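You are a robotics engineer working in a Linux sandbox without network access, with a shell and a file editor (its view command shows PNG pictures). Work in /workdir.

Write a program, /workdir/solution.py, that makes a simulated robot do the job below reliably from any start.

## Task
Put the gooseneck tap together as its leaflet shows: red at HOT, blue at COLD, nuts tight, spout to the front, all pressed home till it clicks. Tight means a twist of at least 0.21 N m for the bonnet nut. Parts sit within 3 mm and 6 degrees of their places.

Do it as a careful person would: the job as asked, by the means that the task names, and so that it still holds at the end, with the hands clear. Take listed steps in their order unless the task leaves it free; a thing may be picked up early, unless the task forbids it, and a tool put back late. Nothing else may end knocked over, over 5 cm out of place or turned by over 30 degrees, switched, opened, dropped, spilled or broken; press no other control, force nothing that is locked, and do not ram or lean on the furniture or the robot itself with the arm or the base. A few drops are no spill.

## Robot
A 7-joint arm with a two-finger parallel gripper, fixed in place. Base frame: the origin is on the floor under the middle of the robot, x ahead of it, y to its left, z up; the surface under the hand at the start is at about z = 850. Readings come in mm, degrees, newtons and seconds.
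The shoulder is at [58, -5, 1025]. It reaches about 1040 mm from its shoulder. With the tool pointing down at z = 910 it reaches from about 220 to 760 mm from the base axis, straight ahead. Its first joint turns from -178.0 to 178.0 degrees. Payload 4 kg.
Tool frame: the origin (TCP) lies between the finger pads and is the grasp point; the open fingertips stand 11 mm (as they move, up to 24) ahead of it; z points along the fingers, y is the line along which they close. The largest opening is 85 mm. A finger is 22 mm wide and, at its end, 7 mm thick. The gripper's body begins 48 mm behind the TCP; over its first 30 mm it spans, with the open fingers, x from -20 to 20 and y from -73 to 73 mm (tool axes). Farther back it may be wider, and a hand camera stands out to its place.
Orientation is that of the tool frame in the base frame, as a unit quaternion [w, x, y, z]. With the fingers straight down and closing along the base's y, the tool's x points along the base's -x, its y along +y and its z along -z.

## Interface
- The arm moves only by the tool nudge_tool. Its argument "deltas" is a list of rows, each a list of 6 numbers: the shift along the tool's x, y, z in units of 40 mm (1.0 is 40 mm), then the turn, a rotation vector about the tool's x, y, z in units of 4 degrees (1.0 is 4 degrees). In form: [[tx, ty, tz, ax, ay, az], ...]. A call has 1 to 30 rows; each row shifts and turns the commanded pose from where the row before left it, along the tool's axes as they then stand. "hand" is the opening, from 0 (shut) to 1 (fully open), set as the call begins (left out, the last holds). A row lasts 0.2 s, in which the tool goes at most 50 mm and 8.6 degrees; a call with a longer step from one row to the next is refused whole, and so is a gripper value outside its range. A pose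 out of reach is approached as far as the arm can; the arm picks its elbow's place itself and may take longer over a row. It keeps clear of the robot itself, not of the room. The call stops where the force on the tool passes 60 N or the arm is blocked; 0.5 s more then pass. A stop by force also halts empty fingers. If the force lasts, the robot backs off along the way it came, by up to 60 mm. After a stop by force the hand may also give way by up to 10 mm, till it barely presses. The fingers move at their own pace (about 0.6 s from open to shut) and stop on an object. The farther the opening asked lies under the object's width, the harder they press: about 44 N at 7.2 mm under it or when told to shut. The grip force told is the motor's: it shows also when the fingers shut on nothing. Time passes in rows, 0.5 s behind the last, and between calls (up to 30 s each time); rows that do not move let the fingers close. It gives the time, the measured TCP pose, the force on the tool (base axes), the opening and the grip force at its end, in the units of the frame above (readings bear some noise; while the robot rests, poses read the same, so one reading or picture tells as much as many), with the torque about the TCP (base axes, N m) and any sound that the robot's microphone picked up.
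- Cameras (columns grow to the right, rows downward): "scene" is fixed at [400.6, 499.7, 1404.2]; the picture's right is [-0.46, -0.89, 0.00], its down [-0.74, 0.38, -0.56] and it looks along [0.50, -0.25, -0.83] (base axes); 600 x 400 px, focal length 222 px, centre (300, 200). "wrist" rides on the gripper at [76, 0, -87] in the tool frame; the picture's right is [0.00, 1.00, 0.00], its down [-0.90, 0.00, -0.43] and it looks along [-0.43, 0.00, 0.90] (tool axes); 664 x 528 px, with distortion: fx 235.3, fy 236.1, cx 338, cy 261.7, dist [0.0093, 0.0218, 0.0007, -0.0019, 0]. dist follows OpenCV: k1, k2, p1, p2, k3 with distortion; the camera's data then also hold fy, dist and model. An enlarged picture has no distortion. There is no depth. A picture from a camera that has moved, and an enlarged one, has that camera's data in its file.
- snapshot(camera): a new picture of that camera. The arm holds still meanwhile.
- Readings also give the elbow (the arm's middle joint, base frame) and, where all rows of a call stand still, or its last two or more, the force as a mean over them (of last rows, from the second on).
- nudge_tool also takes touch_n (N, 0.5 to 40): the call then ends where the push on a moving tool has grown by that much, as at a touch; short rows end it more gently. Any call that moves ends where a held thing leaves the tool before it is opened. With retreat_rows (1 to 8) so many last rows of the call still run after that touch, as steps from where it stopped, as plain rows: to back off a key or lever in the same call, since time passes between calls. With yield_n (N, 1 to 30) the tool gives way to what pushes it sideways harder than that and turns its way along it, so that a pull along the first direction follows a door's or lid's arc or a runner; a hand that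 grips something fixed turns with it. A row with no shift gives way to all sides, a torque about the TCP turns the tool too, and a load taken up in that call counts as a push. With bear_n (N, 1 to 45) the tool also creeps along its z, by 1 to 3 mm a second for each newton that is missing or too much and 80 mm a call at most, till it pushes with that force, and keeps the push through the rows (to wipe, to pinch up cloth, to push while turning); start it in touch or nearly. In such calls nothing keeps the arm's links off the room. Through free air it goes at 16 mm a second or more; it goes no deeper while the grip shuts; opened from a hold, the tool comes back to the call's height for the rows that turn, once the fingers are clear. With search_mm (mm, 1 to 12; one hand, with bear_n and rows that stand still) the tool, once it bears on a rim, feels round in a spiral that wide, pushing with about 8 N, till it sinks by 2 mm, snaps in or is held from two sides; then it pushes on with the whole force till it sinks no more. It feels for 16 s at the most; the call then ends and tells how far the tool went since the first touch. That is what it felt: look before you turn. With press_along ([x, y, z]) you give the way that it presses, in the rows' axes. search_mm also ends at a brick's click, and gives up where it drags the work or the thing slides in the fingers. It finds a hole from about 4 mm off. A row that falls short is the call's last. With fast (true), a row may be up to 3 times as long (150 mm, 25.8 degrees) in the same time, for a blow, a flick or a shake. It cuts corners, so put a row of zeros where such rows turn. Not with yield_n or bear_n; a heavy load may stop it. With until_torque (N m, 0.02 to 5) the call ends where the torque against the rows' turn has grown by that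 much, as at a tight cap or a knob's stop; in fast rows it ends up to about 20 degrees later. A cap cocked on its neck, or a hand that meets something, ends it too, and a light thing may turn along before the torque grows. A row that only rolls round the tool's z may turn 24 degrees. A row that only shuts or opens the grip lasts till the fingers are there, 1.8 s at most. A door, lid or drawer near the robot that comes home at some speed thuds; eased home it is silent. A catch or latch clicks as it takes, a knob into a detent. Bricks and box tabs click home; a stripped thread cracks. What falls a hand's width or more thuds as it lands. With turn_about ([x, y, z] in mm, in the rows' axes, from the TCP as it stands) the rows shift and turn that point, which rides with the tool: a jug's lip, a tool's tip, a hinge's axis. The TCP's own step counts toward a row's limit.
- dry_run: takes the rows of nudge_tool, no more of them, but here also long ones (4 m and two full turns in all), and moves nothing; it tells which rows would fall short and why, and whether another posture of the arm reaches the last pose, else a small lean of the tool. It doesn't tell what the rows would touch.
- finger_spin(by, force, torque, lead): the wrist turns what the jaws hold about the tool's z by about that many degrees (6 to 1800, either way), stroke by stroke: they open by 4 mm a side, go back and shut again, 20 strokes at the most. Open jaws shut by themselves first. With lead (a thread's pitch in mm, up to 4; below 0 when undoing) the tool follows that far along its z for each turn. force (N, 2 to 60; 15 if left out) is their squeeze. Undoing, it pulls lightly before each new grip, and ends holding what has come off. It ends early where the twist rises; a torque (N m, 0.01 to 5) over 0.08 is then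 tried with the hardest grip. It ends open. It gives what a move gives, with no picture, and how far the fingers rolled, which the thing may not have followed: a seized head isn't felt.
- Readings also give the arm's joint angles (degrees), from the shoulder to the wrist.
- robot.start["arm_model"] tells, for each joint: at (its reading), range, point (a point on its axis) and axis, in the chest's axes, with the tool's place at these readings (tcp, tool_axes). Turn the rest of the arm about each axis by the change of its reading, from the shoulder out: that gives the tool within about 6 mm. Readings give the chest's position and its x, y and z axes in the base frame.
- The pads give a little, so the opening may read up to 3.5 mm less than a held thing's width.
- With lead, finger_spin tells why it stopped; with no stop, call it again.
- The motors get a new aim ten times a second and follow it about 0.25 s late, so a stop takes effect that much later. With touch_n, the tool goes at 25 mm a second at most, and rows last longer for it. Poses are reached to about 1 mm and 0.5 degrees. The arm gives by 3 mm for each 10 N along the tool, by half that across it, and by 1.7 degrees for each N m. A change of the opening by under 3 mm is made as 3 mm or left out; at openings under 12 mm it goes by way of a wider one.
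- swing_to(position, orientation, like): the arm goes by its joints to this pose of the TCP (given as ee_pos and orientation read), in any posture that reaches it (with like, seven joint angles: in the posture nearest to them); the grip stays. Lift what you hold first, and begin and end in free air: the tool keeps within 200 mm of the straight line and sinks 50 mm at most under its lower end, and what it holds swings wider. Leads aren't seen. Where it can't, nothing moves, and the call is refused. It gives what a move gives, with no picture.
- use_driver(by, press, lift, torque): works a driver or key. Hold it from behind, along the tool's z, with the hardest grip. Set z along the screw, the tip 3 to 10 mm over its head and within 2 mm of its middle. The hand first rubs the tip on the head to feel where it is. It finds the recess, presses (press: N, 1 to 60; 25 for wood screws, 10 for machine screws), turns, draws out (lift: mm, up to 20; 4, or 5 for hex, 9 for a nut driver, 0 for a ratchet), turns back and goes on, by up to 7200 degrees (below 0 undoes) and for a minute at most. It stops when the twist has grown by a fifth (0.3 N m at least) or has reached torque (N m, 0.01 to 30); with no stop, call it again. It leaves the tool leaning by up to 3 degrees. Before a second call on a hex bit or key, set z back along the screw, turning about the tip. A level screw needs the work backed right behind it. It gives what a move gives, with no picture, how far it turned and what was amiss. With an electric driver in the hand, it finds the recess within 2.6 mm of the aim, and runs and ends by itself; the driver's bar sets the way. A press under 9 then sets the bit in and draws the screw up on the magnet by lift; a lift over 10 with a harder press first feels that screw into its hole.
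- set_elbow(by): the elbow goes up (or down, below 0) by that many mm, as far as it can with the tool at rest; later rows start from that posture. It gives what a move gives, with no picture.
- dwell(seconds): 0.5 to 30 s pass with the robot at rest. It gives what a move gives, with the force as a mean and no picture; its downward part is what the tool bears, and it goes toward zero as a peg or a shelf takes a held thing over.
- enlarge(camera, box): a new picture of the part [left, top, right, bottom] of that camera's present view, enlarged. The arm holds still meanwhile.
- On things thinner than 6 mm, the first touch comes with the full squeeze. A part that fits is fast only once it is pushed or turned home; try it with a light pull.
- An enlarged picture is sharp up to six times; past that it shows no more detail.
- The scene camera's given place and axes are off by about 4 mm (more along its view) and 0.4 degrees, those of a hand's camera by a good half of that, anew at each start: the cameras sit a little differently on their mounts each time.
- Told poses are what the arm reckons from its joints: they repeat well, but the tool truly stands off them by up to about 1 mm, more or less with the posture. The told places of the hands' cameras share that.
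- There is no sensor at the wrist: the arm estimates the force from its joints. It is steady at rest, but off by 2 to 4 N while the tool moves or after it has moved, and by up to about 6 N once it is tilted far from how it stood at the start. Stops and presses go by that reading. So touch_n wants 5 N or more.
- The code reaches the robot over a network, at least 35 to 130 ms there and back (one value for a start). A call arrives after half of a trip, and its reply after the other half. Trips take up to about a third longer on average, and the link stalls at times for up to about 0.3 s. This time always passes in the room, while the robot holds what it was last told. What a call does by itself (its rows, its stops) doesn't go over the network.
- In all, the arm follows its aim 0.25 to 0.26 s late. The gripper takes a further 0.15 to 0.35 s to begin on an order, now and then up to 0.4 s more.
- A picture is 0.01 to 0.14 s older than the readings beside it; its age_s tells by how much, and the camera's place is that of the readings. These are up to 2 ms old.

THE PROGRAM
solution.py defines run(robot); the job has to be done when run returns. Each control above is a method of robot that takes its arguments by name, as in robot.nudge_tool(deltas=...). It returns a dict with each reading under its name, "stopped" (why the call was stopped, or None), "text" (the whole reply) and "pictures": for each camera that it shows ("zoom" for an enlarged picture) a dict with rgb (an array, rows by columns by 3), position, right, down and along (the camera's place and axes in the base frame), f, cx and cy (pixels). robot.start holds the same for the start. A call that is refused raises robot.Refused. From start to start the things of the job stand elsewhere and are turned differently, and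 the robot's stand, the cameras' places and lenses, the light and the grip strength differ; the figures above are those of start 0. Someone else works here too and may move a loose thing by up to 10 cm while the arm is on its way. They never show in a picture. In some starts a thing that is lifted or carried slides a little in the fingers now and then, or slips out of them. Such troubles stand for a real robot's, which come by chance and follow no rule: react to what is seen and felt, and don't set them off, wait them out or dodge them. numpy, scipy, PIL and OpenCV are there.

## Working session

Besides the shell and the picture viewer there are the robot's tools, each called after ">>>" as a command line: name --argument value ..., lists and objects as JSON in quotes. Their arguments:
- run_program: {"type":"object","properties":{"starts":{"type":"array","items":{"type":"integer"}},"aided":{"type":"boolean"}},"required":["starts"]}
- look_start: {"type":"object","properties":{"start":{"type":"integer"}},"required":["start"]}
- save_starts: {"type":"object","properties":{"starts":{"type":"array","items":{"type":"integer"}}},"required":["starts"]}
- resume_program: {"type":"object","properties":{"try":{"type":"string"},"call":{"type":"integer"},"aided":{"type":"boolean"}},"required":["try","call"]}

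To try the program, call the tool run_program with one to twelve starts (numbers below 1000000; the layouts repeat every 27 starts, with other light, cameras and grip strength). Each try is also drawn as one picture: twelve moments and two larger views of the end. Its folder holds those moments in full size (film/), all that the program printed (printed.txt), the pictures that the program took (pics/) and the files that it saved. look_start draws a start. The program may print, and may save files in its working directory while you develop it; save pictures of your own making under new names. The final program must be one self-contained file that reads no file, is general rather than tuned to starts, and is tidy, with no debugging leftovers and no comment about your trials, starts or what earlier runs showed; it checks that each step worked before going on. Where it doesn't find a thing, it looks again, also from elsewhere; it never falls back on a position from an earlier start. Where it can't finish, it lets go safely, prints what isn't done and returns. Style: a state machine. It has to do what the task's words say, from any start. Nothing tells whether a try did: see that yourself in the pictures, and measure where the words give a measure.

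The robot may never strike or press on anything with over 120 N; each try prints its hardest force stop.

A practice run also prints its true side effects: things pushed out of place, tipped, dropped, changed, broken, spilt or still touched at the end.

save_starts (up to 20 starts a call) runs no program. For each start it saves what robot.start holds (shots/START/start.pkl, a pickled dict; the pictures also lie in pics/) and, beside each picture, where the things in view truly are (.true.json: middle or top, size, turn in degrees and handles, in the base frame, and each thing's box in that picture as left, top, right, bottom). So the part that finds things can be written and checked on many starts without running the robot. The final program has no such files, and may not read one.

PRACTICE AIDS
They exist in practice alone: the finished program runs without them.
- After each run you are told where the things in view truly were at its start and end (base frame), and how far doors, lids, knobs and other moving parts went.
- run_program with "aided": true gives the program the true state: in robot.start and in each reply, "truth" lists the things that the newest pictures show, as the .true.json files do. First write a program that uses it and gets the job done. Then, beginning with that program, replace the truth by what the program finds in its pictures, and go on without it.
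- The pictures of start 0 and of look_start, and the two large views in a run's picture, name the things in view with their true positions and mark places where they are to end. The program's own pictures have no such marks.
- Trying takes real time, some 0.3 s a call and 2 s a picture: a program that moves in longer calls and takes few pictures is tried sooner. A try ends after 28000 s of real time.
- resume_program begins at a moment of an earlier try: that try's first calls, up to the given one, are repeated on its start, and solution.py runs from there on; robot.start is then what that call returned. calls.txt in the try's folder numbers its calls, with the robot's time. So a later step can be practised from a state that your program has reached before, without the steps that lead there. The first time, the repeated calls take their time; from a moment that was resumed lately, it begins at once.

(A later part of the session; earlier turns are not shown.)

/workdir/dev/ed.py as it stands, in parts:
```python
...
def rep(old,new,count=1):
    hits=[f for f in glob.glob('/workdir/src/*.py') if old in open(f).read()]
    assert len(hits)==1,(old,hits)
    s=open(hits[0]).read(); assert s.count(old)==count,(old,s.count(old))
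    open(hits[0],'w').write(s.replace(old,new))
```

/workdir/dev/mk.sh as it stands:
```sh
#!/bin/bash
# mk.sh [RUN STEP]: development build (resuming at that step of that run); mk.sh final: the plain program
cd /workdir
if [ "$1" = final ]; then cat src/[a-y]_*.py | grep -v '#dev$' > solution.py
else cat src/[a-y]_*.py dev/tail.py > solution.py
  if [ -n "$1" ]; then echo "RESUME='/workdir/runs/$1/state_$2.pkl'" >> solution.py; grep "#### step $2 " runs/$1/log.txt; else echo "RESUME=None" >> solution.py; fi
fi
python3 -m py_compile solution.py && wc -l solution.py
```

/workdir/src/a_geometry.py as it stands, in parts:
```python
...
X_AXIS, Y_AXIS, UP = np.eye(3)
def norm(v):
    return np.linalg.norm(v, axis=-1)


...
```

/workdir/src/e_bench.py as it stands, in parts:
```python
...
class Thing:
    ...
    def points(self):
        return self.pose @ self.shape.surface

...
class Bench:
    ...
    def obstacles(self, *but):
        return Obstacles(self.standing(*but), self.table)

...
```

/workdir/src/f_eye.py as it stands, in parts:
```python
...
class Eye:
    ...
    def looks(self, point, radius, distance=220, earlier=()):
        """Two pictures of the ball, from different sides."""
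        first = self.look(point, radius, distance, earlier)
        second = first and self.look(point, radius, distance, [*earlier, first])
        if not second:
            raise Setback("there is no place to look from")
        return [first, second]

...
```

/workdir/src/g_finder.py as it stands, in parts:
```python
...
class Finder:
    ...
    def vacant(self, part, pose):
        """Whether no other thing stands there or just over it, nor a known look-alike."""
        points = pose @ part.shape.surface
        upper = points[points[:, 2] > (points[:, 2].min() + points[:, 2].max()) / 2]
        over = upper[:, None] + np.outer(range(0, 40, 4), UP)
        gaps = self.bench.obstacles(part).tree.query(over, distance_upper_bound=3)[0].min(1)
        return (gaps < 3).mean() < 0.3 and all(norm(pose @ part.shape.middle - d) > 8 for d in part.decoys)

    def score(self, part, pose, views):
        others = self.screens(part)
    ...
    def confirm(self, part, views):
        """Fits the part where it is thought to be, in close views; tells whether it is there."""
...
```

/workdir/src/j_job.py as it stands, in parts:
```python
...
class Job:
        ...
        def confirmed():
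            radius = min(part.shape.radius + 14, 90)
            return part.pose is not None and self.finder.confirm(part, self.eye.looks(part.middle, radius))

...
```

```bash
cd /workdir; cat src/j_job.py
```

```text
# ---------------------------------------------------------------------------------------------
# The job
# ---------------------------------------------------------------------------------------------

State = enum.Enum("State", "SURVEY NEXT LOCATE PICK SET_DOWN INSERT SCREW CHECK PRESS INSPECT RECOVER GIVE_UP DONE")


class Job:
    """The state machine. Each state has a method of its name, which returns the next state."""
    WHOLE_BENCH = (530, 110), (260, 600)    # its middle and half its size
    PATIENCE = 10                           # the setbacks that one step may have
    TIGHT = 0.45                            # N m
    DOWN = 1.8                              # the most that a part which is home may seem to stand over its seat

    def __init__(self, robot):
        self.robot, self.arm = robot, Arm(robot)
        self.bench = Bench(self.arm)
        self.leaflet, self.body = Thing(LEAFLET), Part(BODY_KIND)
        self.eye, self.finder, self.planner = Eye(self.arm, self.bench), Finder(self.bench, self.body), Planner(self.bench)
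        self.loose = [Part(kind) for kind, _ in STEPS]
        self.trays = list(self.bench.trays.values())
        self.bench.things = [self.leaflet, self.body] + self.trays + self.loose
        self.mounted = []    # a Placed solid for each step that is done
        self.part = self.plan = None
        self.setbacks = self.presses = self.set_downs = self.misses = self.sweeps = 0
        self.clicked = self.tight = False
        self.trouble = None

    def run(self):
        state = State.SURVEY
        while state is not State.DONE:
            note("==", state.name, self.part and self.part.kind.name)  #dev
            try:
                state = getattr(self, state.name.lower())()
            except (Setback, self.robot.Refused) as trouble:
                note("!! SETBACK", state.name, self.part and self.part.kind.name, trouble, loud=True)  #dev
                self.trouble, self.setbacks = trouble, self.setbacks + 1
                state = State.RECOVER if self.setbacks <= self.PATIENCE else State.GIVE_UP

    @property
    def place(self):
        """Where the part of this step belongs, in the body's frame."""
        kind, (x, y) = STEPS[len(self.mounted)]
        return Pose((x, y, kind.seat))

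    @property
    def seat(self):
        return self.body.pose @ self.place

    @property
    def carried(self):
        return self.arm.tool @ self.bench.grasp

    @property
    def gap(self):
        """How far the held part is over its seat."""
        return self.carried.p[2] - self.seat.p[2]

    # ----- looking for things -----

    def sweep(self):
        """Pictures of the whole bench, each time from another side."""
        self.sweeps += 1
        x = 520 if self.leaflet.pose is None else np.clip(self.leaflet.pose.p[0] - 170, 430, 570)
        return self.eye.sweep(x, -90 if self.sweeps % 2 else 90)

    def review(self, part, views, centre, half):
        """Finds the part anew in wide views, and with it all else that is no longer where it was."""
        astray = [(thing, centre, half) for thing in [part] + self.trays if thing is part or thing.pose is None]
        for other in [self.body] + self.trays + self.loose:
            if other in self.bench.standing(part) and sum(v.inside(v.project(other.middle), 40) for v in views) > 1:
                if self.finder.fit(other, other.pose, views, 3)[0] < Finder.LIKELY:
                    astray.append((other, other.middle[:2], (120, 120)))
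        for other, _, _ in astray:
            other.pose = None
        for other, centre, half in sorted(astray, key=lambda a: -a[0].shape.radius):
            self.finder.find([other], views, centre, half)

    def pin_down(self, part):
        """Finds the part exactly: where it was last, or else around there, or else anywhere on the bench."""
        def confirmed():
            radius = min(part.shape.radius + 14, 90)
            return part.pose is not None and self.finder.confirm(part, self.eye.looks(part.middle, radius))

        if confirmed():
            return
        areas = [self.WHOLE_BENCH] if part.pose is None else [(part.middle[:2], (135, 135)), self.WHOLE_BENCH]
        for area in areas:
            part.decoys = []
            views = self.sweep() if area is self.WHOLE_BENCH else self.eye.looks(np.r_[area[0], self.bench.table + 20], 130, 340)
            part.upright &= self.setbacks == 0
            self.review(part, views, *area)
            while part.pose is not None and len(part.decoys) < 4:
                if confirmed():
                    return
                part.decoys.append(part.middle)
                self.finder.find([part], views, *area)
        raise Setback(f"the {part.kind.name} is not to be found")

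    def look_in_hand(self):
        shape = self.part.shape
        if self.finder.in_hand(self.eye.take(self.carried @ shape.middle, shape.radius + 10)) < 0.15:
            raise Setback("the part is not to be seen in the hand")

    def body_is_still(self, view):
        """Corrects the body's pose by one picture; tells whether it stands where it stood."""
        body, others = self.body, self.finder.screens(self.body)
        score, near = search(body.shape, [body.pose], [view], 6, 1, others)[0]
        pose = refine(body.shape, near, [view], (0.3, 0.3, 0.02, 0.01, 0.01, 0.3), others, (1, 0.6, 0.4), body.pose)
        note("body", round(score, 2), round(quality(body.shape, pose, [view], others), 2), near.p - body.pose.p, pose.p - body.pose.p, round(pose.yaw - body.pose.yaw, 2))  #dev
        if score < 0.22 or norm(near.p - body.pose.p) > 2.5:
            return False
        body.pose = pose
        return True

    # ----- moves that several states use -----

    def go_over(self, tools, opening, lift=0):
        """Goes over the handiest of these tool poses that there is a way to; gives its index."""
        for index in self.planner.handiest(tools, opening, self.bench.obstacles(self.part))[:5]:
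            if self.bench.travel(self.bench.above(tools[index], lift)):
                return index
        raise Setback("there is no way to the place")

    def let_go(self, spare=7):
        self.part.pose, self.bench.held = self.carried, None
        self.arm.set_hand(max(self.bench.hold.width, self.arm.opening) + spare)
        self.bench.withdraw()

    def holds(self):
        return -5 < self.arm.opening - self.bench.hold.width < 7

    def draw_from_holder(self):
        """Sets the held part upright, so that it does not wedge, and draws it out slowly."""
        part, arm = self.part, self.arm
        upright = arm.aim.turned(rotation_onto(part.pose.axis, UP), part.pose @ (0, 0, 11))
        arm.move(upright.shifted(UP * 2), 1)
        arm.move(upright.shifted(UP * 28), 2)

    def feed(self, tool):
        """Lowers the held part into its seat until it bears, and feels for the opening if it meets a rim."""
        kind, arm = self.part.kind, self.arm
        aside = self.body.pose.R @ -Y_AXIS * kind.sidestep
        arm.move(tool.shifted(aside + UP * max(self.gap, kind.entry + 15)))
        if not arm.move(tool.shifted(aside + UP * (kind.entry + 4)), 5, touch_n=8):
            raise Setback("something is in the way over the seat")
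        entry = tool.shifted(UP * (kind.entry + 3))
        arm.move(entry)
        note("at entry", self.seat.local(self.carried.p), round(self.carried.tilt, 1))  #dev
        if norm((entry.p - arm.tool.p)[:2]) > 0.5:
            arm.move(arm.aim.shifted(entry.p - arm.tool.p))
        for _ in range(2):
            arm.move(arm.aim.shifted(-UP * (self.gap + 2)), 2.5, touch_n=6)
            note("touch at gap", round(self.gap, 1), self.seat.local(self.carried.p))  #dev
            if self.gap < kind.engaged or not self.holds():
                break
            arm.press(12, search_mm=4)
        if self.gap > kind.engaged or not self.holds():
            raise Setback("the part has not gone in")

    def push_home(self):
        """Presses the held part until it clicks or is down; a keyed part is turned to and fro if it sticks."""
        kind, arm = self.part.kind, self.arm
        clicks = arm.clicks
        for force in np.unique(np.minimum((22, 30, 38, 45), kind.press)):
            if arm.clicks == clicks:
                arm.press(float(force))
        for turn in (5, -10, 15, -20, 10) if kind.period == 180 else ():
            if self.gap > 1.5:
                arm.press(kind.press, blend(arm.aim, arm.aim.turned(rot(UP * turn), self.carried.p), 5, 1))
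        note("pressed to gap", round(self.gap, 1), self.seat.local(self.carried.p), arm.clicks - clicks)  #dev
        self.clicked = arm.clicks > clicks
        arm.press(1.5)

    # ----- the states -----

    def survey(self):
        """Finds the leaflet and the body, calibrates the camera on the body, and finds the loose parts."""
        self.bench.go_home()
        self.eye.error = Pose()
        views, scene = self.sweep(), self.robot.start["pictures"]["scene"]
        self.leaflet.pose = self.finder.find_leaflet(views + [View(scene, told_pose(scene))])
        if not self.finder.find([self.body], views, *self.WHOLE_BENCH):
            raise Setback("the tap body is not to be found")
        if self.eye.calibrate(self.body) < Finder.FOUND:
            raise Setback("the tap body does not look as it should")
        note("calibrated", self.eye.error.p, rotvec(self.eye.error.R), self.body.pose.p, self.body.pose.yaw, self.leaflet.pose.p)  #dev
        for view in views:
            view.camera = view.camera @ self.eye.error
        things = self.trays + self.loose
        for kind in sorted({thing.kind for thing in things}, key=lambda kind: (-kind.shape.radius, kind.name)):
            found = self.finder.find([thing for thing in things if thing.kind is kind], views, *self.WHOLE_BENCH)
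            if found and kind is SPOUT_KIND:
                self.bench.headroom = 70
        return State.NEXT

    def next(self):
        """Takes up the leaflet's next step."""
        self.setbacks = self.presses = self.set_downs = 0
        self.clicked = self.tight = False
        if len(self.mounted) == len(STEPS):
            return State.INSPECT
        parts = [part for part in self.loose if part.kind is STEPS[len(self.mounted)][0]]
        self.part = min(parts, key=lambda part: np.inf if part.pose is None else norm(part.pose.p))
        return State.LOCATE

    def locate(self):
        self.pin_down(self.part)
        return State.PICK

    def pick(self):
        """Takes the part by a grip that serves to put it in, or else to lay it down a better way."""
        part, arm, bench = self.part, self.arm, self.bench
        if self.set_downs > 6:
            raise Setback(f"the {part.kind.name} does not come to stand right")
        for self.plan in self.planner.plans(part, self.seat, 50 + 120 * max(0, self.set_downs - 1))[:6]:
            arm.set_hand(self.plan.opening)
            if bench.travel(bench.above(part.pose @ self.plan.grip)):
                break
        else:
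            raise Setback(f"there is no way to grip the {part.kind.name}")
        grip, bench.hold = self.plan.grip, self.plan.hold
        note("plan", round(self.plan.cost), grip.p, round(grip.yaw), round(180 - grip.tilt), self.plan.opening, self.plan.release, round(180 - (part.pose @ grip).tilt))  #dev
        lowest = (part.pose @ grip @ hand_at(round(arm.opening)).corners)[:, 2].min()
        arm.move((part.pose @ grip).shifted(UP * (part.points[:, 2].max() + 14 - lowest)), 5, touch_n=8)
        view, others = self.eye.take(part.middle, part.shape.radius + 8), self.finder.screens(part)
        pose = refine(part.shape, part.pose, [view], (0.3, 0.3, 0.05, 0.1, 0.1, 1), others, (1, 0.6, 0.4))
        note("hover", round(self.finder.score(part, pose, [view]), 2), pose.p - part.pose.p)  #dev
        if self.finder.score(part, pose, [view]) < Finder.LIKELY:
            raise Setback(f"the {part.kind.name} is not where it was")
        part.pose, part.upright, tool = pose, False, pose @ grip
        arm.move(tool, 4, touch_n=8)
        if arm.tool.p[2] < tool.p[2] + 2:
            arm.set_hand(0)
        if not self.holds():
            part.failed_grips.append(tool.R)
            raise Setback(f"the fingers have not got the {part.kind.name}")
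        grasp = arm.tool.inverse() @ part.pose
        bench.held, bench.grasp = part, grasp.shifted(-Y_AXIS * (grasp @ bench.hold.centre)[1])
        self.misses = 0
        if part.stowed:
            self.draw_from_holder()
        bench.withdraw()
        if not self.holds():
            raise Setback(f"the {part.kind.name} has slipped out")
        return State.INSERT if self.plan.release is None else State.SET_DOWN

    def set_down(self):
        """Sets the held part down, as nearly upright as the grip allows, to take it again by a better grip."""
        part, arm, bench = self.part, self.arm, self.bench
        self.look_in_hand()
        tilts, obstacles = [t for t in part.kind.releases if t >= (self.plan.release or 0)], bench.obstacles()
        choices = (self.planner.releases(part, bench.hold, bench.grasp.inverse(), tilt, obstacles) for tilt in tilts)
        tools = next((tools for tools in choices if self.planner.handiest(tools, arm.opening + 10, obstacles)), [])
        tool = tools[self.go_over(tools, arm.opening + 10)]
        note("release", tool.p, round(180 - tool.tilt), round((tool @ bench.grasp).tilt))  #dev
        arm.move(tool.shifted(UP * 40), 10)
        arm.move(tool.shifted(-UP * 0.5), 3, touch_n=7)
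        if not self.holds():
            raise Setback("the part has slipped out")
        self.let_go(10)
        self.set_downs += 1
        return State.LOCATE

    def insert(self):
        """Carries the part over its seat, looks at both, and puts it in."""
        kind, arm, bench = self.part.kind, self.arm, self.bench
        aside = Pose(-Y_AXIS * kind.sidestep)
        self.misses += 1
        for _ in range(3):
            tools = [self.seat @ aside @ spun(turn) @ bench.grasp.inverse() for turn in kind.seatings]
            turn = kind.seatings[self.go_over(tools, arm.opening + 7, kind.entry + 15)]
            self.look_in_hand()
            if self.carried.tilt < 3:
                break
        if not self.body_is_still(self.eye.take(self.body.pose @ (self.place.p[0] / 3, 0, 65), 75)):
            self.pin_down(self.body)
            raise Setback("the tap body was not where it had been")
        self.feed(self.seat @ spun(turn) @ bench.grasp.inverse())
        if kind is not NUT_KIND:
            self.push_home()
        elif arm.tool.tilt > 177 and bench.hold is NUT_HOLD:
            return State.SCREW
        self.let_go()
        return State.CHECK

    def screw(self):
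        """Runs the nut down its thread, and tightens it with the hardest grip."""
        part, arm, bench = self.part, self.arm, self.bench
        if not bench.held:
            nut = spun(part.pose.yaw, np.r_[self.seat.p[:2], part.pose.p[2]])
            bench.hold = hold = NUT_HOLD
            grips = [Pose(UP * (hold.span[0] + fingertip(hold.width)), pointing_down(side)) for side in hold.sides]
            arm.set_hand(hold.width + 13)
            grip = grips[self.go_over([nut @ grip for grip in grips], arm.opening)]
            if not arm.move(nut @ grip, 4, touch_n=8):
                raise Setback("the fingers have not got round the nut")
            arm.set_hand(0)
            bench.held, bench.grasp = part, grip.inverse()
        for _ in range(4):
            arm.call("finger_spin", by=1440, force=15, torque=0.3, lead=1.6)
            if arm.stopped:
                break
        note("spun to gap", round(self.gap, 1), self.seat.local(self.carried.p))  #dev
        slack = arm.moment[2]
        arm.set_hand(0)
        for _ in range(7):
            arm.follow([arm.aim.turned(rot(-UP * 3), self.carried.p)])
            self.tight = min(arm.moment[2], arm.moment[2] - slack + 0.05) > self.TIGHT
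            if self.tight:
                break
        note("tight", self.tight, arm.moment[2], slack)  #dev
        self.let_go(13)
        return State.CHECK

    def check(self):
        """Looks whether the part is home, and if it is not, what is left to do."""
        part, kind, body = self.part, self.part.kind, self.body
        part.pose, middle = self.seat, body.pose @ (self.place.p[0] / 2, 0, 85)
        views = self.eye.looks(middle, 80)
        if not self.finder.confirm(body, views):
            part.pose = None
            self.pin_down(body)
            part.pose = self.seat
            raise Setback("the tap body was not where it had been")
        score, part.pose = self.finder.in_seat(part, self.seat, views)
        if score < Finder.FOUND or part.pose.p[2] > self.seat.p[2] + self.DOWN:
            note("check again", round(score, 2), self.seat.local(part.pose.p))  #dev
            score, part.pose = self.finder.in_seat(part, self.seat, views + self.eye.looks(middle, 80, earlier=views))
        gap, askew = part.pose.p[2] - self.seat.p[2], min(abs(wrap(part.pose.yaw - self.seat.yaw - turn)) for turn in kind.seatings)
        note("check", round(score, 2), self.seat.local(part.pose.p), round(part.pose.tilt, 1), round(askew, 1), self.clicked, self.tight)  #dev
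        if score < Finder.LIKELY:
            part.pose = Pose(np.r_[self.seat.p[:2], self.bench.table])
            return State.LOCATE
        down, self.presses = gap < self.DOWN, self.presses + 1
        if down and (self.tight if kind is NUT_KIND else self.clicked or not kind.clicks or self.presses > 2):
            self.mounted.append(Placed(kind.shape, spun(part.pose.yaw - body.pose.yaw, self.place.p)))
            body.shape = Shape(BODY.solids + self.mounted, BODY.lines)
            self.loose.remove(part)
            self.bench.things.remove(part)
            return State.NEXT
        if self.presses > 6:
            self.setbacks = self.PATIENCE
            raise Setback(f"the {kind.name} does not go home")
        if gap < kind.engaged + 2 and kind is NUT_KIND:
            return State.SCREW
        return State.PRESS if gap < kind.engaged + 2 and kind.flat_top and self.presses % 3 else State.PICK

    def press(self):
        """Presses on the part's top with the shut fingers."""
        arm, top = self.arm, np.r_[self.seat.p[:2], self.part.points[:, 2].max()]
        arm.set_hand(0)
        tools = [Pose(top + UP * fingertip(0), pointing_down(yaw)) for yaw in ALL_ROUND]
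        tool, clicks = tools[self.go_over(tools, 0, 20)], arm.clicks
        arm.move(tool.shifted(-UP * 4), 3, touch_n=6)
        for force in (25, 35, 45):
            if arm.clicks == clicks:
                arm.press(force)
        self.clicked |= arm.clicks > clicks
        self.bench.withdraw()
        return State.CHECK

    def inspect(self):
        """A last look at the whole tap, which also leaves the hand clear of it."""
        self.part = None
        views = self.eye.looks(self.body.pose @ (0, -15, 110), 100, 300)
        if not self.finder.confirm(self.body, views):
            self.pin_down(self.body)
        print("The tap is put together.")
        return State.DONE

    def recover(self):
        """Backs off after a setback, and goes on from what the hand still holds."""
        part, arm, bench = self.part, self.arm, self.bench
        arm.wait(2)
        if bench.held and not self.holds():
            part.pose, bench.held = self.carried, None
            part.pose = part.pose if self.at_seat() else Pose(np.r_[part.middle[:2], bench.table])
        if bench.hold and not bench.held:
            arm.set_hand(max(arm.opening, bench.hold.width + 7))
        bench.withdraw()
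        if self.setbacks % 3 == 2:
            bench.go_home()
        if self.setbacks % 3 == 0 and part and part.pose is not None and not bench.held and not self.at_seat():
            self.review(part, self.sweep(), part.middle[:2], (60, 60))
        if self.body.pose is None and part:
            self.pin_down(self.body)
        if bench.held:
            regrip = self.plan.release is not None or self.misses > (3 if part.kind.holder else 1)
            return State.SET_DOWN if regrip and self.setbacks % 4 else State.INSERT
        if part:
            return State.CHECK if part.pose is None or self.at_seat() else State.LOCATE
        return State.INSPECT if self.mounted else State.SURVEY

    def at_seat(self):
        offset = self.part.pose.p - self.seat.p
        return norm(offset[:2]) < 10 and offset[2] > -10

    def give_up(self):
        """Puts down what the hand holds, where it was taken from, and tells what is not done."""
        try:
            if self.bench.held:
                self.bench.withdraw()
                tool = self.part.pose @ self.plan.grip
                if self.bench.travel(self.bench.above(tool)):
                    self.arm.move(tool, 4, touch_n=7)
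                    self.let_go()
            self.bench.withdraw()
        except (Setback, self.robot.Refused):
            pass
        missing = ", ".join(kind.name for kind, _ in STEPS[len(self.mounted):]) or "the last look"
        print(f"Stopped, because {self.trouble}. Not done: {missing}.")
        return State.DONE


def run(robot):
    Job(robot).run()
```

```bash
cd /workdir; cat dev/tail.py dev/ed.py dev/t8.py dev/off.py dev/t5.py dev/lg.sh; ls runs | tail -20
```

```text
# ---- development only: logging ----
import os, pickle, time, json, traceback, re
np.set_printoptions(precision=2, suppress=True, linewidth=250)
_LOG = open('log.txt', 'a')
_VIEWS = []
_ROBOT = [None]
_T0 = time.time()
def note(*a, loud=False):
    line = re.sub(r'np\.float\d+\(([^)]*)\)', r'\1', ' '.join(map(str, a))).replace('array', '')
    line = re.sub(r'\s+', ' ', line).replace('[ ', '[').replace(' ]', ']').replace(' ,', ',')
    print(f"[{getattr(_ROBOT[0], '_n', 0) - 1} {time.time() - _T0:.0f}s]", line, file=_LOG, flush=True)
    if loud: print(line[:150])
log = note
_STD = ('time_s', 'ee_pos', 'orientation', 'contact_force', 'moment', 'gripper_width', 'finger_force', 'joint angles', 'elbow', 'chest position', 'chest axes', "joints allow a turn about the tool's z of")
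def _call(self, control, **kw):
    _ROBOT[0] = self.robot
    o = getattr(self.robot, control)(**kw)
    self.read(o); self.aim = self.tool
    extra = [l for l in o['text'].split('\n') if l.split(':')[0] not in _STD and l.strip()]
    k = {a: (len(b) if a == 'deltas' else np.round(b, 2).tolist()) for a, b in kw.items() if a not in ('press_along', 'like', 'orientation')}
    note('.', control[:6], str(k).replace("'", ""), f"p={self.tool.p} yaw={self.tool.yaw:.0f} tilt={180 - self.tool.tilt:.1f} F={self.force} M={self.moment} w={self.opening}/{o['finger_force']} q={self.joints.round().astype(int)}", (o['stopped'] or '')[:60], [l[:150] for l in extra if not l.startswith(('stopped', 'mean force'))] or '')
Arm.call = _call
_take = Eye.take
def _take2(self, point, radius):
    _ROBOT[0] = self.arm.robot
    v = _take(self, point, radius)
    v.n = self.arm.robot._n - 1
    _VIEWS.append(dict(n=v.n, f=v.f, c=v.centre, camera=(v.camera.p, v.camera.R), tool=(self.arm.tool.p, self.arm.tool.R), w=self.arm.opening, point=point, radius=radius))
    pickle.dump(_VIEWS, open('views.pkl', 'wb'))
    note('. picture', np.round(point), round(radius), 'from', np.round(v.camera.p))
    return v
Eye.take = _take2
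START = int(os.getcwd().split('start')[-1].split('_')[0]) if 'start' in os.getcwd() else -1
def truth(name):
    th = {}
    for cam in ('scene', 'wrist'):
        for t in json.load(open(f'/workdir/shots/{START % 27}/pics/000_{cam}.true.json'))['things']:
            if name in t['name']: th[tuple(t['centre'])] = t
    return list(th.values())
def true_place(name, p):
    t = min(truth(name), key=lambda t: norm(p - t['centre']), default=None)
    return t and f"| truth off {(p - t['centre']).round(1)} yaw {t['yaw']} tilt {t['tilt']}"

def _state(job):
    P = lambda p: None if p is None else (p.p, p.R)
    return dict(error=P(job.eye.error), offsets=job.eye.offsets, table=job.bench.table, headroom=job.bench.headroom, leaflet=P(job.leaflet.pose), body=P(job.body.pose),
                loose=[(p.kind.name, P(p.pose)) for p in job.loose], mounted=[P(m.frame) for m in job.mounted],
                trays=[P(t.pose) for t in job.trays], lens={k: v for k, v in job.eye.lens.items()}, model=job.robot.start['arm_model'])
def _restore(job, s):
    P = lambda p: None if p is None else Pose(*p)
    job.eye.error, job.eye.offsets, job.bench.table, job.bench.headroom, job.leaflet.pose, job.body.pose = P(s['error']), s['offsets'], s['table'], s['headroom'], P(s['leaflet']), P(s['body'])
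    kinds = {k.name: k for k, _ in STEPS}
    job.loose = [Part(kinds[n]) for n, _ in s['loose']]
    for p, (_, q) in zip(job.loose, s['loose']): p.pose = P(q)
    job.mounted = [Placed(k.shape, P(q)) for (k, _), q in zip(STEPS, s['mounted'])]
    job.body.shape = Shape(BODY.solids + job.mounted, BODY.lines)
    job.bench.things = [job.leaflet, job.body] + job.trays + job.loose
    for t, q in zip(job.trays, s.get('trays', ())): t.pose = P(q)
    job.sweeps = 1
_next = Job.next
def _next2(self):
    n = self.robot._n - 1
    pickle.dump(_state(self), open(f'state_{len(self.mounted)}.pkl', 'wb'))
    note('#### step', len(self.mounted), 'after call', n)
    return _next(self)
Job.next = _next2
def run(robot):
    try:
        if RESUME:
            s = pickle.load(open(RESUME, 'rb'))
            robot.start.setdefault('arm_model', s['model']); robot.start['pictures'] = dict(wrist=s['lens'])
            job = Job(robot); _restore(job, s); job.survey = lambda: State.NEXT
        else:
            job = Job(robot)
        job.run()
        note('finished')
    except Exception:
        note(traceback.format_exc()); print(traceback.format_exc())
import glob
def rep(old,new,count=1):
    hits=[f for f in glob.glob('/workdir/src/*.py') if old in open(f).read()]
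    assert len(hits)==1,(old,hits)
    s=open(hits[0]).read(); assert s.count(old)==count,(old,s.count(old))
    open(hits[0],'w').write(s.replace(old,new))
from off import *
job=offline('019_start14',6); V=Views('019_start14'); part=job.part; part.upright=False; part.pose=None
job.finder.vacant=lambda *a: True
ims=[]
for ns,c,h in (((231,233),(460,353),45),((310,312),(464,350),135),((314,316),(382,347),45)):
    vs=[V[n] for n in ns]
    for s,p in job.finder.candidates(part,vs,c,(h,h))[:4]:
        out=[]
        for v in vs:
            pts,tan=v.visible_edges(ROD,p)
            if len(pts):
                sup=v.support(p@pts,tan@p.R.T,np.zeros((1,3)),.2)[0][0]; ax=np.abs(tan[:,2])>.9
                out.append([round(float(sup[m].mean()),2) if m.any() else None for m in (ax&(pts[:,2]<59),ax&(pts[:,2]>59),~ax&(pts[:,2]>59),~ax&(pts[:,2]<59))])
        print(ns,round(s,2),(p@ROD.middle).round(),out, round(paint_share(ROD,p,vs),2))
        if s>.35: ims.append(draw(vs[0],[(ROD,p)],3))
sheet([i for i in ims if i.size],4,'m1.png',330)
"""offline job from a saved state"""
from base import *
import types
src=open('/workdir/dev/tail.py').read()
exec(src[src.index('def _state(job)'):src.index('_next = Job.next')])
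def offline(run,step):
    d=rundir(run); s=pickle.load(open(f'{d}/state_{step}.pkl','rb')); st=int(d.split('start')[-1].split('_')[0])
    start=pickle.load(open(f'/workdir/shots/{st%27}/start.pkl','rb')); start['arm_model']=s['model']; start.setdefault('stopped',None); start.setdefault('text','')
    job=Job(types.SimpleNamespace(start=start,Refused=KeyError)); _restore(job,s); job.next(); return job
def place_arm(job,q,w):
    a=job.arm; a.joints=np.array(q,float); a.tool=a.aim=a.kinematics.forward(a.joints)[0]; a.opening=w
from off import *
def with_trays(run,step):
    job=offline(run,step); V=Views(run); vs=[V[n] for n in sorted(V.info)[:8]]
    for v in vs: v.camera=v.camera@job.eye.error
    for t in job.trays: job.finder.find([t],vs,*job.WHOLE_BENCH)
    d=rundir(run); s=pickle.load(open(f'{d}/state_{step}.pkl','rb')); s['trays']=[(t.pose.p,t.pose.R) for t in job.trays]; pickle.dump(s,open(f'{d}/state_{step}.pkl','wb'))
    return job,V
if __name__=='__main__':
    job,V=with_trays('019_start14',6); part=job.part; part.upright=False
    part.pose=Pose((470,375,850)); t=time.time(); job.finder.confirm(part,[V[231],V[233]]); print(time.time()-t)
    job.finder.find([part],[V[310],V[312]],(464,350),(135,135)); print(time.time()-t)
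    job.finder.confirm(part,[V[347],V[349]])
    for p in job.planner.plans(part,job.seat,50)[:5]: print(round(p.cost),p.release,round(180-p.grip.tilt),round(180-(part.pose@p.grip).tilt),p.opening)
    print(job.planner.spots(part,job.bench.obstacles(part)))
#!/bin/bash
d=$(ls -d /workdir/runs/$1* | tail -1)
grep -vE '^\[[^]]*\] \. ' $d/log.txt | cut -c1-${2:-200}
013_start2
013_start20
013_start22
013_start23
013_start26
013_start6
013_start9
014_start0
014_start22
015_start22
016_start22
017_start22
018_start0
018_start14
018_start23
018_start26
019_start0
019_start14
019_start23
019_start26
```

```bash
cd /workdir/dev; cat > /tmp/e.py <<'EOF'
from ed import rep
rep('''        points = pose @ part.shape.surface
        upper = points[points[:, 2] > (points[:, 2].min() + points[:, 2].max()) / 2]
        over = upper[:, None] + np.outer(range(0, 40, 4), UP)
        gaps = self.bench.obstacles(part).tree.query(over, distance_upper_bound=3)[0].min(1)
        return (gaps < 3).mean() < 0.3 and all(norm(pose @ part.shape.middle - d) > 8 for d in part.decoys)
''','''        points = pose @ part.shape.surface
        upper = points[:, 2] > (points[:, 2].min() + points[:, 2].max()) / 2
        over = points[:, None] + np.outer(range(0, 40, 4), UP)
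        covered = self.bench.obstacles(part).tree.query(over, distance_upper_bound=3)[0].min(1) < 3
        known = any(norm(pose @ part.shape.middle - decoy) < 8 for decoy in part.decoys)
        return covered.mean() < 0.55 and covered[upper].mean() < 0.3 and not known
''')
rep('''        def confirmed():
            radius = min(part.shape.radius + 14, 90)
            return part.pose is not None and self.finder.confirm(part, self.eye.looks(part.middle, radius))

        if confirmed():
''','''        def confirmed():
            for _ in range(3):
                aim = part.middle
                if not self.finder.confirm(part, self.eye.looks(aim, min(part.shape.radius + 14, 90))):
                    break
                if norm(part.middle - aim) < 12:
                    return True
            return False

        if part.pose is not None and confirmed():
''')
EOF
PYTHONPATH=. python3 /tmp/e.py; cd ..; dev/mk.sh; cd dev; sed -i 's/^job.finder.vacant=.*//' t8.py; time python3 t8.py
```

```text
1917 solution.py
(231, 233) 0.69 [466. 389. 859.] [[0.82, 0.63, 0.45, 0.44], [0.6, 0.82, 0.49, 0.41]] 3.05
(231, 233) 0.39 [491. 314. 858.] [[0.53, 0.1, 0.19, None], [0.11, 0.13, -0.05, None]] 0.54
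(231, 233) 0.25 [470. 398. 894.] [[0.31, 0.21, 0.15, 0.19], [-0.06, 0.26, 0.36, 0.17]] 1.09
(231, 233) 0.14 [447. 308. 857.] [[-0.08, 0.26, -0.1, None], [0.65, 0.55, 0.22, 0.07]] 3.6
(310, 312) 0.74 [466. 389. 859.] [[0.78, 0.61, 0.43, 0.55], [0.86, 0.77, 0.37, 0.41]] 3.07
(310, 312) 0.24 [403. 307. 854.] [[0.72, -0.14, 0.1, -0.31], [0.64, -0.25, 0.09, -0.25]] 4.15
(310, 312) 0.21 [410. 311. 858.] [[0.74, -0.25, 0.15, -0.3], [0.74, -0.31, 0.04, -0.32]] 1.5
(310, 312) 0.14 [467. 406. 857.] [[0.79, 0.0, 0.0, -0.43], [0.67, 0.01, 0.0, 0.29]] 1.89
(314, 316) 0.25 [392. 306. 856.] [[0.58, -0.04, 0.11, -0.26], [0.66, -0.04, 0.04, 0.14]] 4.62
(314, 316) 0.18 [401. 305. 853.] [[0.73, -0.05, 0.05, -0.33], [0.78, -0.1, 0.04, 0.15]] 4.45
(314, 316) 0.13 [408. 311. 858.] [[0.7, -0.12, 0.05, None], [0.74, -0.16, -0.04, 0.11]] 1.51
(314, 316) 0.13 [383. 349. 858.] [[0.47, 0.2, 0.04, -0.12], [0.38, 0.27, 0.18, -0.12]] 0.43
real	0m13.548s
user	0m13.716s
sys	0m0.165s
```

>>> run_program --starts '[0,26,14,7]'

```text
start 0: the program ran to its end; ended at 1275 s after 523 calls; force stops 0; side effects: none; picture: runs/020_start0/film.png
truly, at the start (base frame, mm): tap body middle [548.0, 195.0, 885.0], turned 61.0 degrees; hot cartridge middle [414.0, 434.0, 886.0], turned 151.0 degrees; bell cover middle [568.0, 507.0, 877.0], turned 155.0 degrees; cold cartridge middle [398.0, 247.0, 881.0], turned 138.0 degrees; bell cover middle [543.0, 592.0, 877.0], turned 67.0 degrees; drain pull rod middle [461.0, 560.0, 894.0], turned -90.0 degrees; bonnet nut middle [500.0, 415.0, 862.0], turned -90.0 degrees; cross handle middle [449.0, -11.0, 867.0], turned -143.0 degrees; bonnet nut middle [500.0, 485.0, 862.0], turned -90.0 degrees; cross handle middle [363.0, -128.0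, 863.0], turned -21.0 degrees; cold button middle [608.0, -10.0, 864.0], turned 90.0 degrees; gooseneck spout middle [576.0, -91.0, 924.0], turned 0.0 degrees; tap trim tray middle [498.0, -107.0, 863.0], turned -90.0 degrees; gooseneck tap leaflet middle [765.0, 190.0, 983.0], turned -90.0 degrees
truly, at the end (base frame, mm): tap body middle [549.0, 195.0, 885.0], turned 61.0 degrees; bell cover middle [523.0, 151.0, 914.0], turned 154.0 degrees; bell cover middle [574.0, 239.0, 914.0], turned 69.0 degrees; drain pull rod middle [531.0, 207.0, 931.0], turned -81.0 degrees; cross handle middle [574.0, 239.0, 952.0], turned -120.0 degrees; hot button middle [524.0, 150.0, 966.0], turned -153.0 degrees; cross handle middle [524.0, 150.0, 952.0], turned -30.0 degrees; cold button middle [574.0, 239.0, 966.0], turned 114.0 degrees; gooseneck spout middle [577.0, 179.0, 962.0], turned 60.0 degrees; gooseneck tap leaflet middle [765.0, 190.0, 983.0], turned -90.0 degrees; tap parts tray middle [500.0, 490.0, 864.0], turned -90.0 degrees
truly, parts that move: saturday lid of the weekly pill box turns from 0 (shut) to 120 (open) degrees: -0 at the start, -0 to -0 on the way, -0 at the end; friday lid of the weekly pill box turns from 0 (shut) to 120 (open) degrees: -0 at the start, -0 to -0 on the way, -0 at the end; uv sanitizer lid turns from 0 (shut) to 105 (open) degrees: -0 at the start, -0 to -0 on the way, -0 at the end; thursday lid of the weekly pill box turns from 0 (shut) to 120 (open) degrees: -0 at the start, -0 to -0 on the way, -0 at the end; battery tester button slides from 0 (shut) to 3 (open) mm: -0 at the start, -0 to -0 on the way, -0 at the end
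!! SETBACK PICK hot button the hot button is not where it was
!! SETBACK PICK hot button the hot button is not where it was
The tap is put together.

start 26: the program ran to its end; ended at 1122 s after 465 calls; force stops 0; side effects: none; picture: runs/020_start26/film.png
truly, at the start (base frame, mm): tap body middle [541.0, 128.0, 885.0], turned 178.0 degrees; hot cartridge middle [508.0, 315.0, 881.0], turned -159.0 degrees; bell cover middle [657.0, 565.0, 877.0], turned 34.0 degrees; cold cartridge middle [466.0, 268.0, 881.0], turned 92.0 degrees; bell cover middle [579.0, 557.0, 877.0], turned 95.0 degrees; drain pull rod middle [533.0, 564.0, 894.0], turned -93.0 degrees; bonnet nut middle [563.0, 417.0, 862.0], turned -93.0 degrees; cross handle middle [600.0, -9.0, 867.0], turned -40.0 degrees; hot button middle [407.0, -145.0, 859.0], turned -91.0 degrees; bonnet nut middle [567.0, 486.0, 862.0], turned -93.0 degrees; cross handle middle [536.0, -181.0, 867.0], turned -166.0 degrees; cold button middle [557.0, -116.0, 863.0], turned 38.0 degrees; gooseneck spout middle [630.0, -111.0, 924.0], turned -3.0 degrees; tap trim tray middle [551.0, -122.0, 863.0], turned -93.0 degrees
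truly, at the end (base frame, mm): tap body middle [540.0, 128.0, 885.0], turned 178.0 degrees; bell cover middle [490.0, 130.0, 914.0], turned 71.0 degrees; bell cover middle [592.0, 126.0, 914.0], turned 111.0 degrees; drain pull rod middle [541.0, 108.0, 931.0], turned -84.0 degrees; cross handle middle [490.0, 130.0, 952.0], turned -2.0 degrees; hot button middle [591.0, 126.0, 966.0], turned -61.0 degrees; cross handle middle [591.0, 126.0, 952.0], turned 178.0 degrees; cold button middle [490.0, 130.0, 966.0], turned 16.0 degrees; gooseneck spout middle [541.0, 160.0, 962.0], turned 178.0 degrees; gooseneck tap leaflet middle [815.0, 190.0, 983.0], turned -90.0 degrees; tap parts tray middle [567.0, 491.0, 864.0], turned -93.0 degrees
truly, parts that move: saturday lid of the weekly pill box turns from 0 (shut) to 120 (open) degrees: -0 at the start, -0 to -0 on the way, -0 at the end; friday lid of the weekly pill box turns from 0 (shut) to 120 (open) degrees: -0 at the start, -0 to -0 on the way, -0 at the end
The tap is put together.

start 14: the program ran to its end; ended at 1142 s after 485 calls; force stops 0; side effects: none; picture: runs/020_start14/film.png
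truly, at the start (base frame, mm): tap body middle [508.0, 143.0, 885.0], turned 81.0 degrees; hot cartridge middle [385.0, 158.0, 881.0], turned -48.0 degrees; bell cover middle [592.0, 396.0, 877.0], turned 175.0 degrees; cold cartridge middle [396.0, 226.0, 881.0], turned 82.0 degrees; bell cover middle [561.0, 462.0, 877.0], turned 102.0 degrees; drain pull rod middle [463.0, 509.0, 894.0], turned -89.0 degrees; bonnet nut middle [504.0, 364.0, 862.0], turned -89.0 degrees; cross handle middle [526.0, -19.0, 863.0], turned -169.0 degrees; hot button middle [598.0, -10.0, 859.0], turned -2.0 degrees; bonnet nut middle [503.0, 409.0, 862.0], turned -90.0 degrees; cross handle middle [439.0, -55.0, 867.0], turned -40.0 degrees; cold button middle [545.0, -219.0, 862.0], turned -5.0 degrees; gooseneck spout middle [578.0, -144.0, 924.0], turned 0.0 degrees; tap parts tray middle [503.0, 439.0, 864.0], turned -89.0 degrees
truly, at the end (base frame, mm): tap body middle [508.0, 144.0, 885.0], turned 80.0 degrees; bell cover middle [500.0, 93.0, 914.0], turned -146.0 degrees; bell cover middle [516.0, 194.0, 914.0], turned 105.0 degrees; drain pull rod middle [488.0, 149.0, 931.0], turned -98.0 degrees; cross handle middle [517.0, 194.0, 952.0], turned 171.0 degrees; hot button middle [500.0, 94.0, 966.0], turned -64.0 degrees; cross handle middle [500.0, 94.0, 952.0], turned 81.0 degrees; cold button middle [517.0, 194.0, 966.0], turned 74.0 degrees; gooseneck spout middle [540.0, 138.0, 962.0], turned 80.0 degrees; gooseneck tap leaflet middle [759.0, 183.0, 983.0], turned -91.0 degrees; tap trim tray middle [500.0, -160.0, 863.0], turned -90.0 degrees
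truly, parts that move: battery tester button slides from 0 (shut) to 3 (open) mm: -0 at the start, -0 to -0 on the way, -0 at the end; toothbrush button slides from 0 (shut) to 3 (open) mm: -0 at the start, -0 to -0 on the way, -0 at the end; monday lid of the weekly pill box turns from 0 (shut) to 120 (open) degrees: -0 at the start, -0 to -0 on the way, -0 at the end; uv sanitizer start button slides from 0 (shut) to 3 (open) mm: -0 at the start, -0 to -0 on the way, -0 at the end
!! SETBACK PICK cross handle the fingers have not got the cross handle
!! SETBACK PICK hot button the hot button is not where it was
!! SETBACK PICK hot button the hot button is not where it was
The tap is put together.

start 7: the program ran to its end; ended at 1332 s after 580 calls; force stops 0; side effects: none; picture: runs/020_start7/film.png
truly, at the start (base frame, mm): tap body middle [408.0, 13.0, 885.0], turned 173.0 degrees; hot cartridge middle [342.0, 324.0, 886.0], turned 123.0 degrees; bell cover middle [514.0, 306.0, 877.0], turned 45.0 degrees; cold cartridge middle [342.0, 227.0, 881.0], turned 102.0 degrees; bell cover middle [474.0, 471.0, 877.0], turned -93.0 degrees; drain pull rod middle [411.0, 460.0, 894.0], turned -90.0 degrees; bonnet nut middle [450.0, 315.0, 862.0], turned -90.0 degrees; cross handle middle [352.0, -171.0, 867.0], turned 87.0 degrees; hot button middle [595.0, -275.0, 859.0], turned -88.0 degrees; bonnet nut middle [431.0, 410.0, 862.0], turned -169.0 degrees; cross handle middle [468.0, -305.0, 867.0], turned -38.0 degrees; cold button middle [337.0, -35.0, 857.0], turned -152.0 degrees; gooseneck spout middle [528.0, -194.0, 924.0], turned 0.0 degrees; tap trim tray middle [450.0, -210.0, 863.0], turned -90.0 degrees; gooseneck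 tap leaflet middle [709.0, 17.0, 983.0], turned -90.0 degrees
truly, at the end (base frame, mm): tap body middle [408.0, 14.0, 885.0], turned 172.0 degrees; bell cover middle [460.0, 6.0, 914.0], turned 37.0 degrees; bell cover middle [358.0, 20.0, 914.0], turned -141.0 degrees; drain pull rod middle [405.0, -6.0, 931.0], turned -88.0 degrees; cross handle middle [459.0, 7.0, 952.0], turned -7.0 degrees; hot button middle [459.0, 7.0, 966.0], turned -44.0 degrees; cross handle middle [358.0, 20.0, 952.0], turned -98.0 degrees; cold button middle [459.0, -280.0, 864.0], turned 149.0 degrees; gooseneck spout middle [413.0, 46.0, 962.0], turned 172.0 degrees; tap trim tray middle [450.0, -210.0, 863.0], turned -90.0 degrees; gold ring middle [642.0, -375.0, 857.0], turned 90.0 degrees; silver ring middle [642.0, -410.0, 857.0], turned 90.0 degrees; jewelry tray middle [670.0, -450.0, 858.0], turned -90.0 degrees; reading glasses middle [692.0, -470.0, 862.0], turned -86.0 degrees; uv sanitizer start button middle [828.0, -255.0, 888.0], slid to -0.0 (shut 0.0, open 3.0); gooseneck tap leaflet middle [709.0, 17.0, 983.0], turned -90.0 degrees
truly, parts that move: saturday lid of the weekly pill box turns from 0 (shut) to 120 (open) degrees: -0 at the start, -0 to -0 on the way, -0 at the end; friday lid of the weekly pill box turns from 0 (shut) to 120 (open) degrees: -0 at the start, -0 to -0 on the way, -0 at the end; uv sanitizer start button slides from 0 (shut) to 3 (open) mm: -0 at the start, -0 to -0 on the way, -0 at the end
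!! SETBACK PICK bell cover the bell cover is not where it was
!! SETBACK PICK cold button there is no way to grip the cold button
!! SETBACK PICK cold button there is no way to grip the cold button
!! SETBACK PICK cold button there is no way to grip the cold button
!! SETBACK PICK cold button there is no way to grip the cold button
!! SETBACK PICK cold button there is no way to grip the cold button
!! SETBACK PICK cold button there is no way to grip the cold button
!! SETBACK PICK cold button there is no way to grip the cold button
!! SETBACK PICK cold button there is no way to grip the cold button
!! SETBACK PICK cold button there is no way to grip the cold button
!! SETBACK SET_DOWN cold button there is no way to the place
!! SETBACK SET_DOWN cold button there is no way to the place
Stopped, because there is no way to the place. Not done: cold button.
```

```bash
cd /workdir; dev/lg.sh 020_start7 230 | awk '/#### step 11/,0' | head -70; dev/lg.sh 020_start7 230 | grep -B8 -A12 'SETBACK PICK bell'
```

```text
[404 1375s] #### step 11 after call 404
[404 1375s] == LOCATE cold button
[408 1388s] confirm cold button 0.78 [337.8 -34.9 857.8] 0.0 180.0 | truth off [0.8 0.1 0.8] yaw -152.0 tilt 180
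[408 1388s] == PICK cold button
[408 1389s] !! SETBACK PICK cold button there is no way to grip the cold button
[408 1389s] == RECOVER cold button
[411 1394s] == LOCATE cold button
[415 1401s] confirm cold button 0.77 [338. -35. 857.3] 0.0 180.0 | truth off [1. -0. 0.3] yaw -152.0 tilt 180
[415 1401s] == PICK cold button
[415 1402s] !! SETBACK PICK cold button there is no way to grip the cold button
[415 1402s] == RECOVER cold button
[420 1411s] == LOCATE cold button
[424 1421s] confirm cold button 0.79 [337.8 -34.9 857.4] 0.0 180.0 | truth off [0.8 0.1 0.4] yaw -152.0 tilt 180
[424 1421s] == PICK cold button
[424 1422s] !! SETBACK PICK cold button there is no way to grip the cold button
[424 1422s] == RECOVER cold button
[445 1458s] find cold button [(0.6, ([338., -35., 852.]), 0), (0.59, ([338., -35., 856.]), 180), (0.36, ([339., -34., 856.]), 90)]
[445 1458s] == LOCATE cold button
[449 1477s] confirm cold button 0.8 [337.6 -34.9 857.2] -0.0 180.0 | truth off [0.6 0.1 0.2] yaw -152.0 tilt 180
[449 1477s] == PICK cold button
[449 1479s] !! SETBACK PICK cold button there is no way to grip the cold button
[449 1479s] == RECOVER cold button
[452 1485s] == LOCATE cold button
[456 1494s] confirm cold button 0.8 [337.7 -34.9 857.7] 0.0 180.0 | truth off [0.7 0.1 0.7] yaw -152.0 tilt 180
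[456 1494s] == PICK cold button
[456 1495s] !! SETBACK PICK cold button there is no way to grip the cold button
[456 1495s] == RECOVER cold button
[461 1506s] == LOCATE cold button
[465 1516s] confirm cold button 0.8 [338. -35. 857.4] 0.0 180.0 | truth off [1. 0. 0.4] yaw -152.0 tilt 180
[465 1516s] == PICK cold button
[465 1519s] !! SETBACK PICK cold button there is no way to grip the cold button
[465 1519s] == RECOVER cold button
[484 1551s] find cold button [(0.75, ([338., -34., 853.]), 0), (0.72, ([337., -35., 855.]), 180), (0.51, ([339., -34., 856.]), 90)]
[484 1551s] == LOCATE cold button
[488 1567s] confirm cold button 0.77 [337.8 -34.9 857.4] -0.0 180.0 | truth off [0.8 0.1 0.4] yaw -152.0 tilt 180
[488 1567s] == PICK cold button
[488 1569s] !! SETBACK PICK cold button there is no way to grip the cold button
[488 1569s] == RECOVER cold button
[491 1575s] == LOCATE cold button
[495 1582s] confirm cold button 0.79 [337.8 -34.8 857.1] -0.0 180.0 | truth off [0.8 0.2 0.1] yaw -152.0 tilt 180
[495 1582s] == PICK cold button
[495 1584s] !! SETBACK PICK cold button there is no way to grip the cold button
[495 1584s] == RECOVER cold button
[500 1593s] == LOCATE cold button
[504 1603s] confirm cold button 0.79 [337.8 -35. 857.] 0.0 180.0 | truth off [0.8 -0. 0.] yaw -152.0 tilt 180
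[504 1603s] == PICK cold button
[504 1605s] !! SETBACK PICK cold button there is no way to grip the cold button
[504 1605s] == RECOVER cold button
[525 1640s] find cold button [(0.6, ([338., -35., 856.]), 180), (0.59, ([338., -35., 852.]), 0), (0.34, ([339., -34., 857.]), 90)]
[525 1640s] == LOCATE cold button
[529 1657s] confirm cold button 0.84 [337.6 -34.9 856.7] 0.0 180.0 | truth off [0.6 0.1 -0.3] yaw -152.0 tilt 180
[529 1657s] == PICK cold button
[533 1670s] plan 191 [2.51 -14.25 -8.35] -260 120 31 90 60
[535 1674s] hover 0.78 [-0.05 -0.07 0.01]
[538 1683s] == SET_DOWN cold button
[539 1684s] in hand [(0.83, ([0.1, 0.2, 0.3]), ([-0., -0.1, -0.4])), (0.76, ([-0.1, 0.2, 0.5]), ([-0., -0.1, -0.5])), (0.69, ([-0.1, 0.2, 0.5]), ([-0., -0.3, -0.1]))]
[541 1693s] release [468.22 -266.82 882.61] 30 90
[545 1701s] == LOCATE cold button
[551 1709s] confirm cold button 0.71 [459.7 -279.3 864.1] 59.7 90.0 | truth off [122.7 -244.3 7.1] yaw -152.0 tilt 180
[551 1709s] == PICK cold button
[554 1715s] plan 93 [2.78 -15.63 26.49] -260 37 31 0 53
[556 1717s] hover 0.69 [-0.26 -0.33 -0.]
[559 1722s] == SET_DOWN cold button
[560 1723s] in hand [(0.53, ([0., -0., 0.2]), ([-0., 0., 0.1])), (0.52, ([-0.3, -0., 0.7]), ([-0., -0., 0.])), (0.44, ([-0.3, -0., 0.7]), ([-0., -0., 0.]))]
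[565 1731s] !! SETBACK SET_DOWN cold button there is no way to the place
[565 1731s] == RECOVER cold button
[567 1733s] == SET_DOWN cold button
[568 1734s] in hand [(0.51, ([-0.2, 0., 0.]), ([-0., -0., 0.2])), (0.5, ([-0.5, 0., 0.5]), ([0., -0.1, 0.2])), (0.53, ([-1., 0., 1.1]), ([-0.1, -0.4, 0.1]))]
[573 1740s] !! SETBACK SET_DOWN cold button there is no way to the place
[573 1740s] == GIVE_UP cold button
[179 867s] check 0.63 [-1.23 0.7 0.31] 0.9 0.3 False False
[179 867s] == NEXT bell cover
[179 867s] #### step 5 after call 179
[179 867s] == LOCATE bell cover
[183 876s] confirm bell cover 0.59 [474.4 471.3 877.7] 0.0 0.0 | truth off [0.4 0.3 0.7] yaw -93.0 tilt 0
[183 876s] == PICK bell cover
[185 879s] plan 16 [0. 0. 32.16] -180 0 56.9 None 0
[187 882s] hover 0.0 [0. 0. 0.]
[187 882s] !! SETBACK PICK bell cover the bell cover is not where it was
[187 882s] == RECOVER bell cover
[190 884s] == LOCATE bell cover
[194 890s] confirm bell cover 0.0 [468.4 473.3 877.7] 0.0 0.0 | truth off [-5.6 2.3 0.7] yaw -93.0 tilt 0
[199 907s] find bell cover [(0.66, ([450., 398., 877.]), 3), (0.42, ([449., 400., 876.]), 93), (0.22, ([365., 542., 870.]), 93)]
[203 928s] confirm bell cover 0.54 [450.5 397.5 877.4] -0.1 0.1 | truth off [-23.5 -73.5 0.4] yaw -93.0 tilt 0
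[203 928s] == PICK bell cover
[205 939s] plan 16 [0. 0. 32.16] -100 0 56.9 None 0
[207 942s] hover 0.59 [0.08 0.09 0.]
[210 949s] == INSERT bell cover
[212 956s] in hand [(0.61, ([0.5, -0., -0.2]), ([-0., 0.1, 0.])), (0.54, ([-0.3, -0., -0.5]), ([-0., -0.2, 0.2])), (0.46, ([0.4, 0.4, -0.7]), ([-0.8, 0.2, 0.]))]
[213 958s] body 0.63 0.58 [0. 0. 0.] [-0.12 -0.04 0.] -0.06
[216 963s] at entry [0.45 0.04 64.37] 0.2
```

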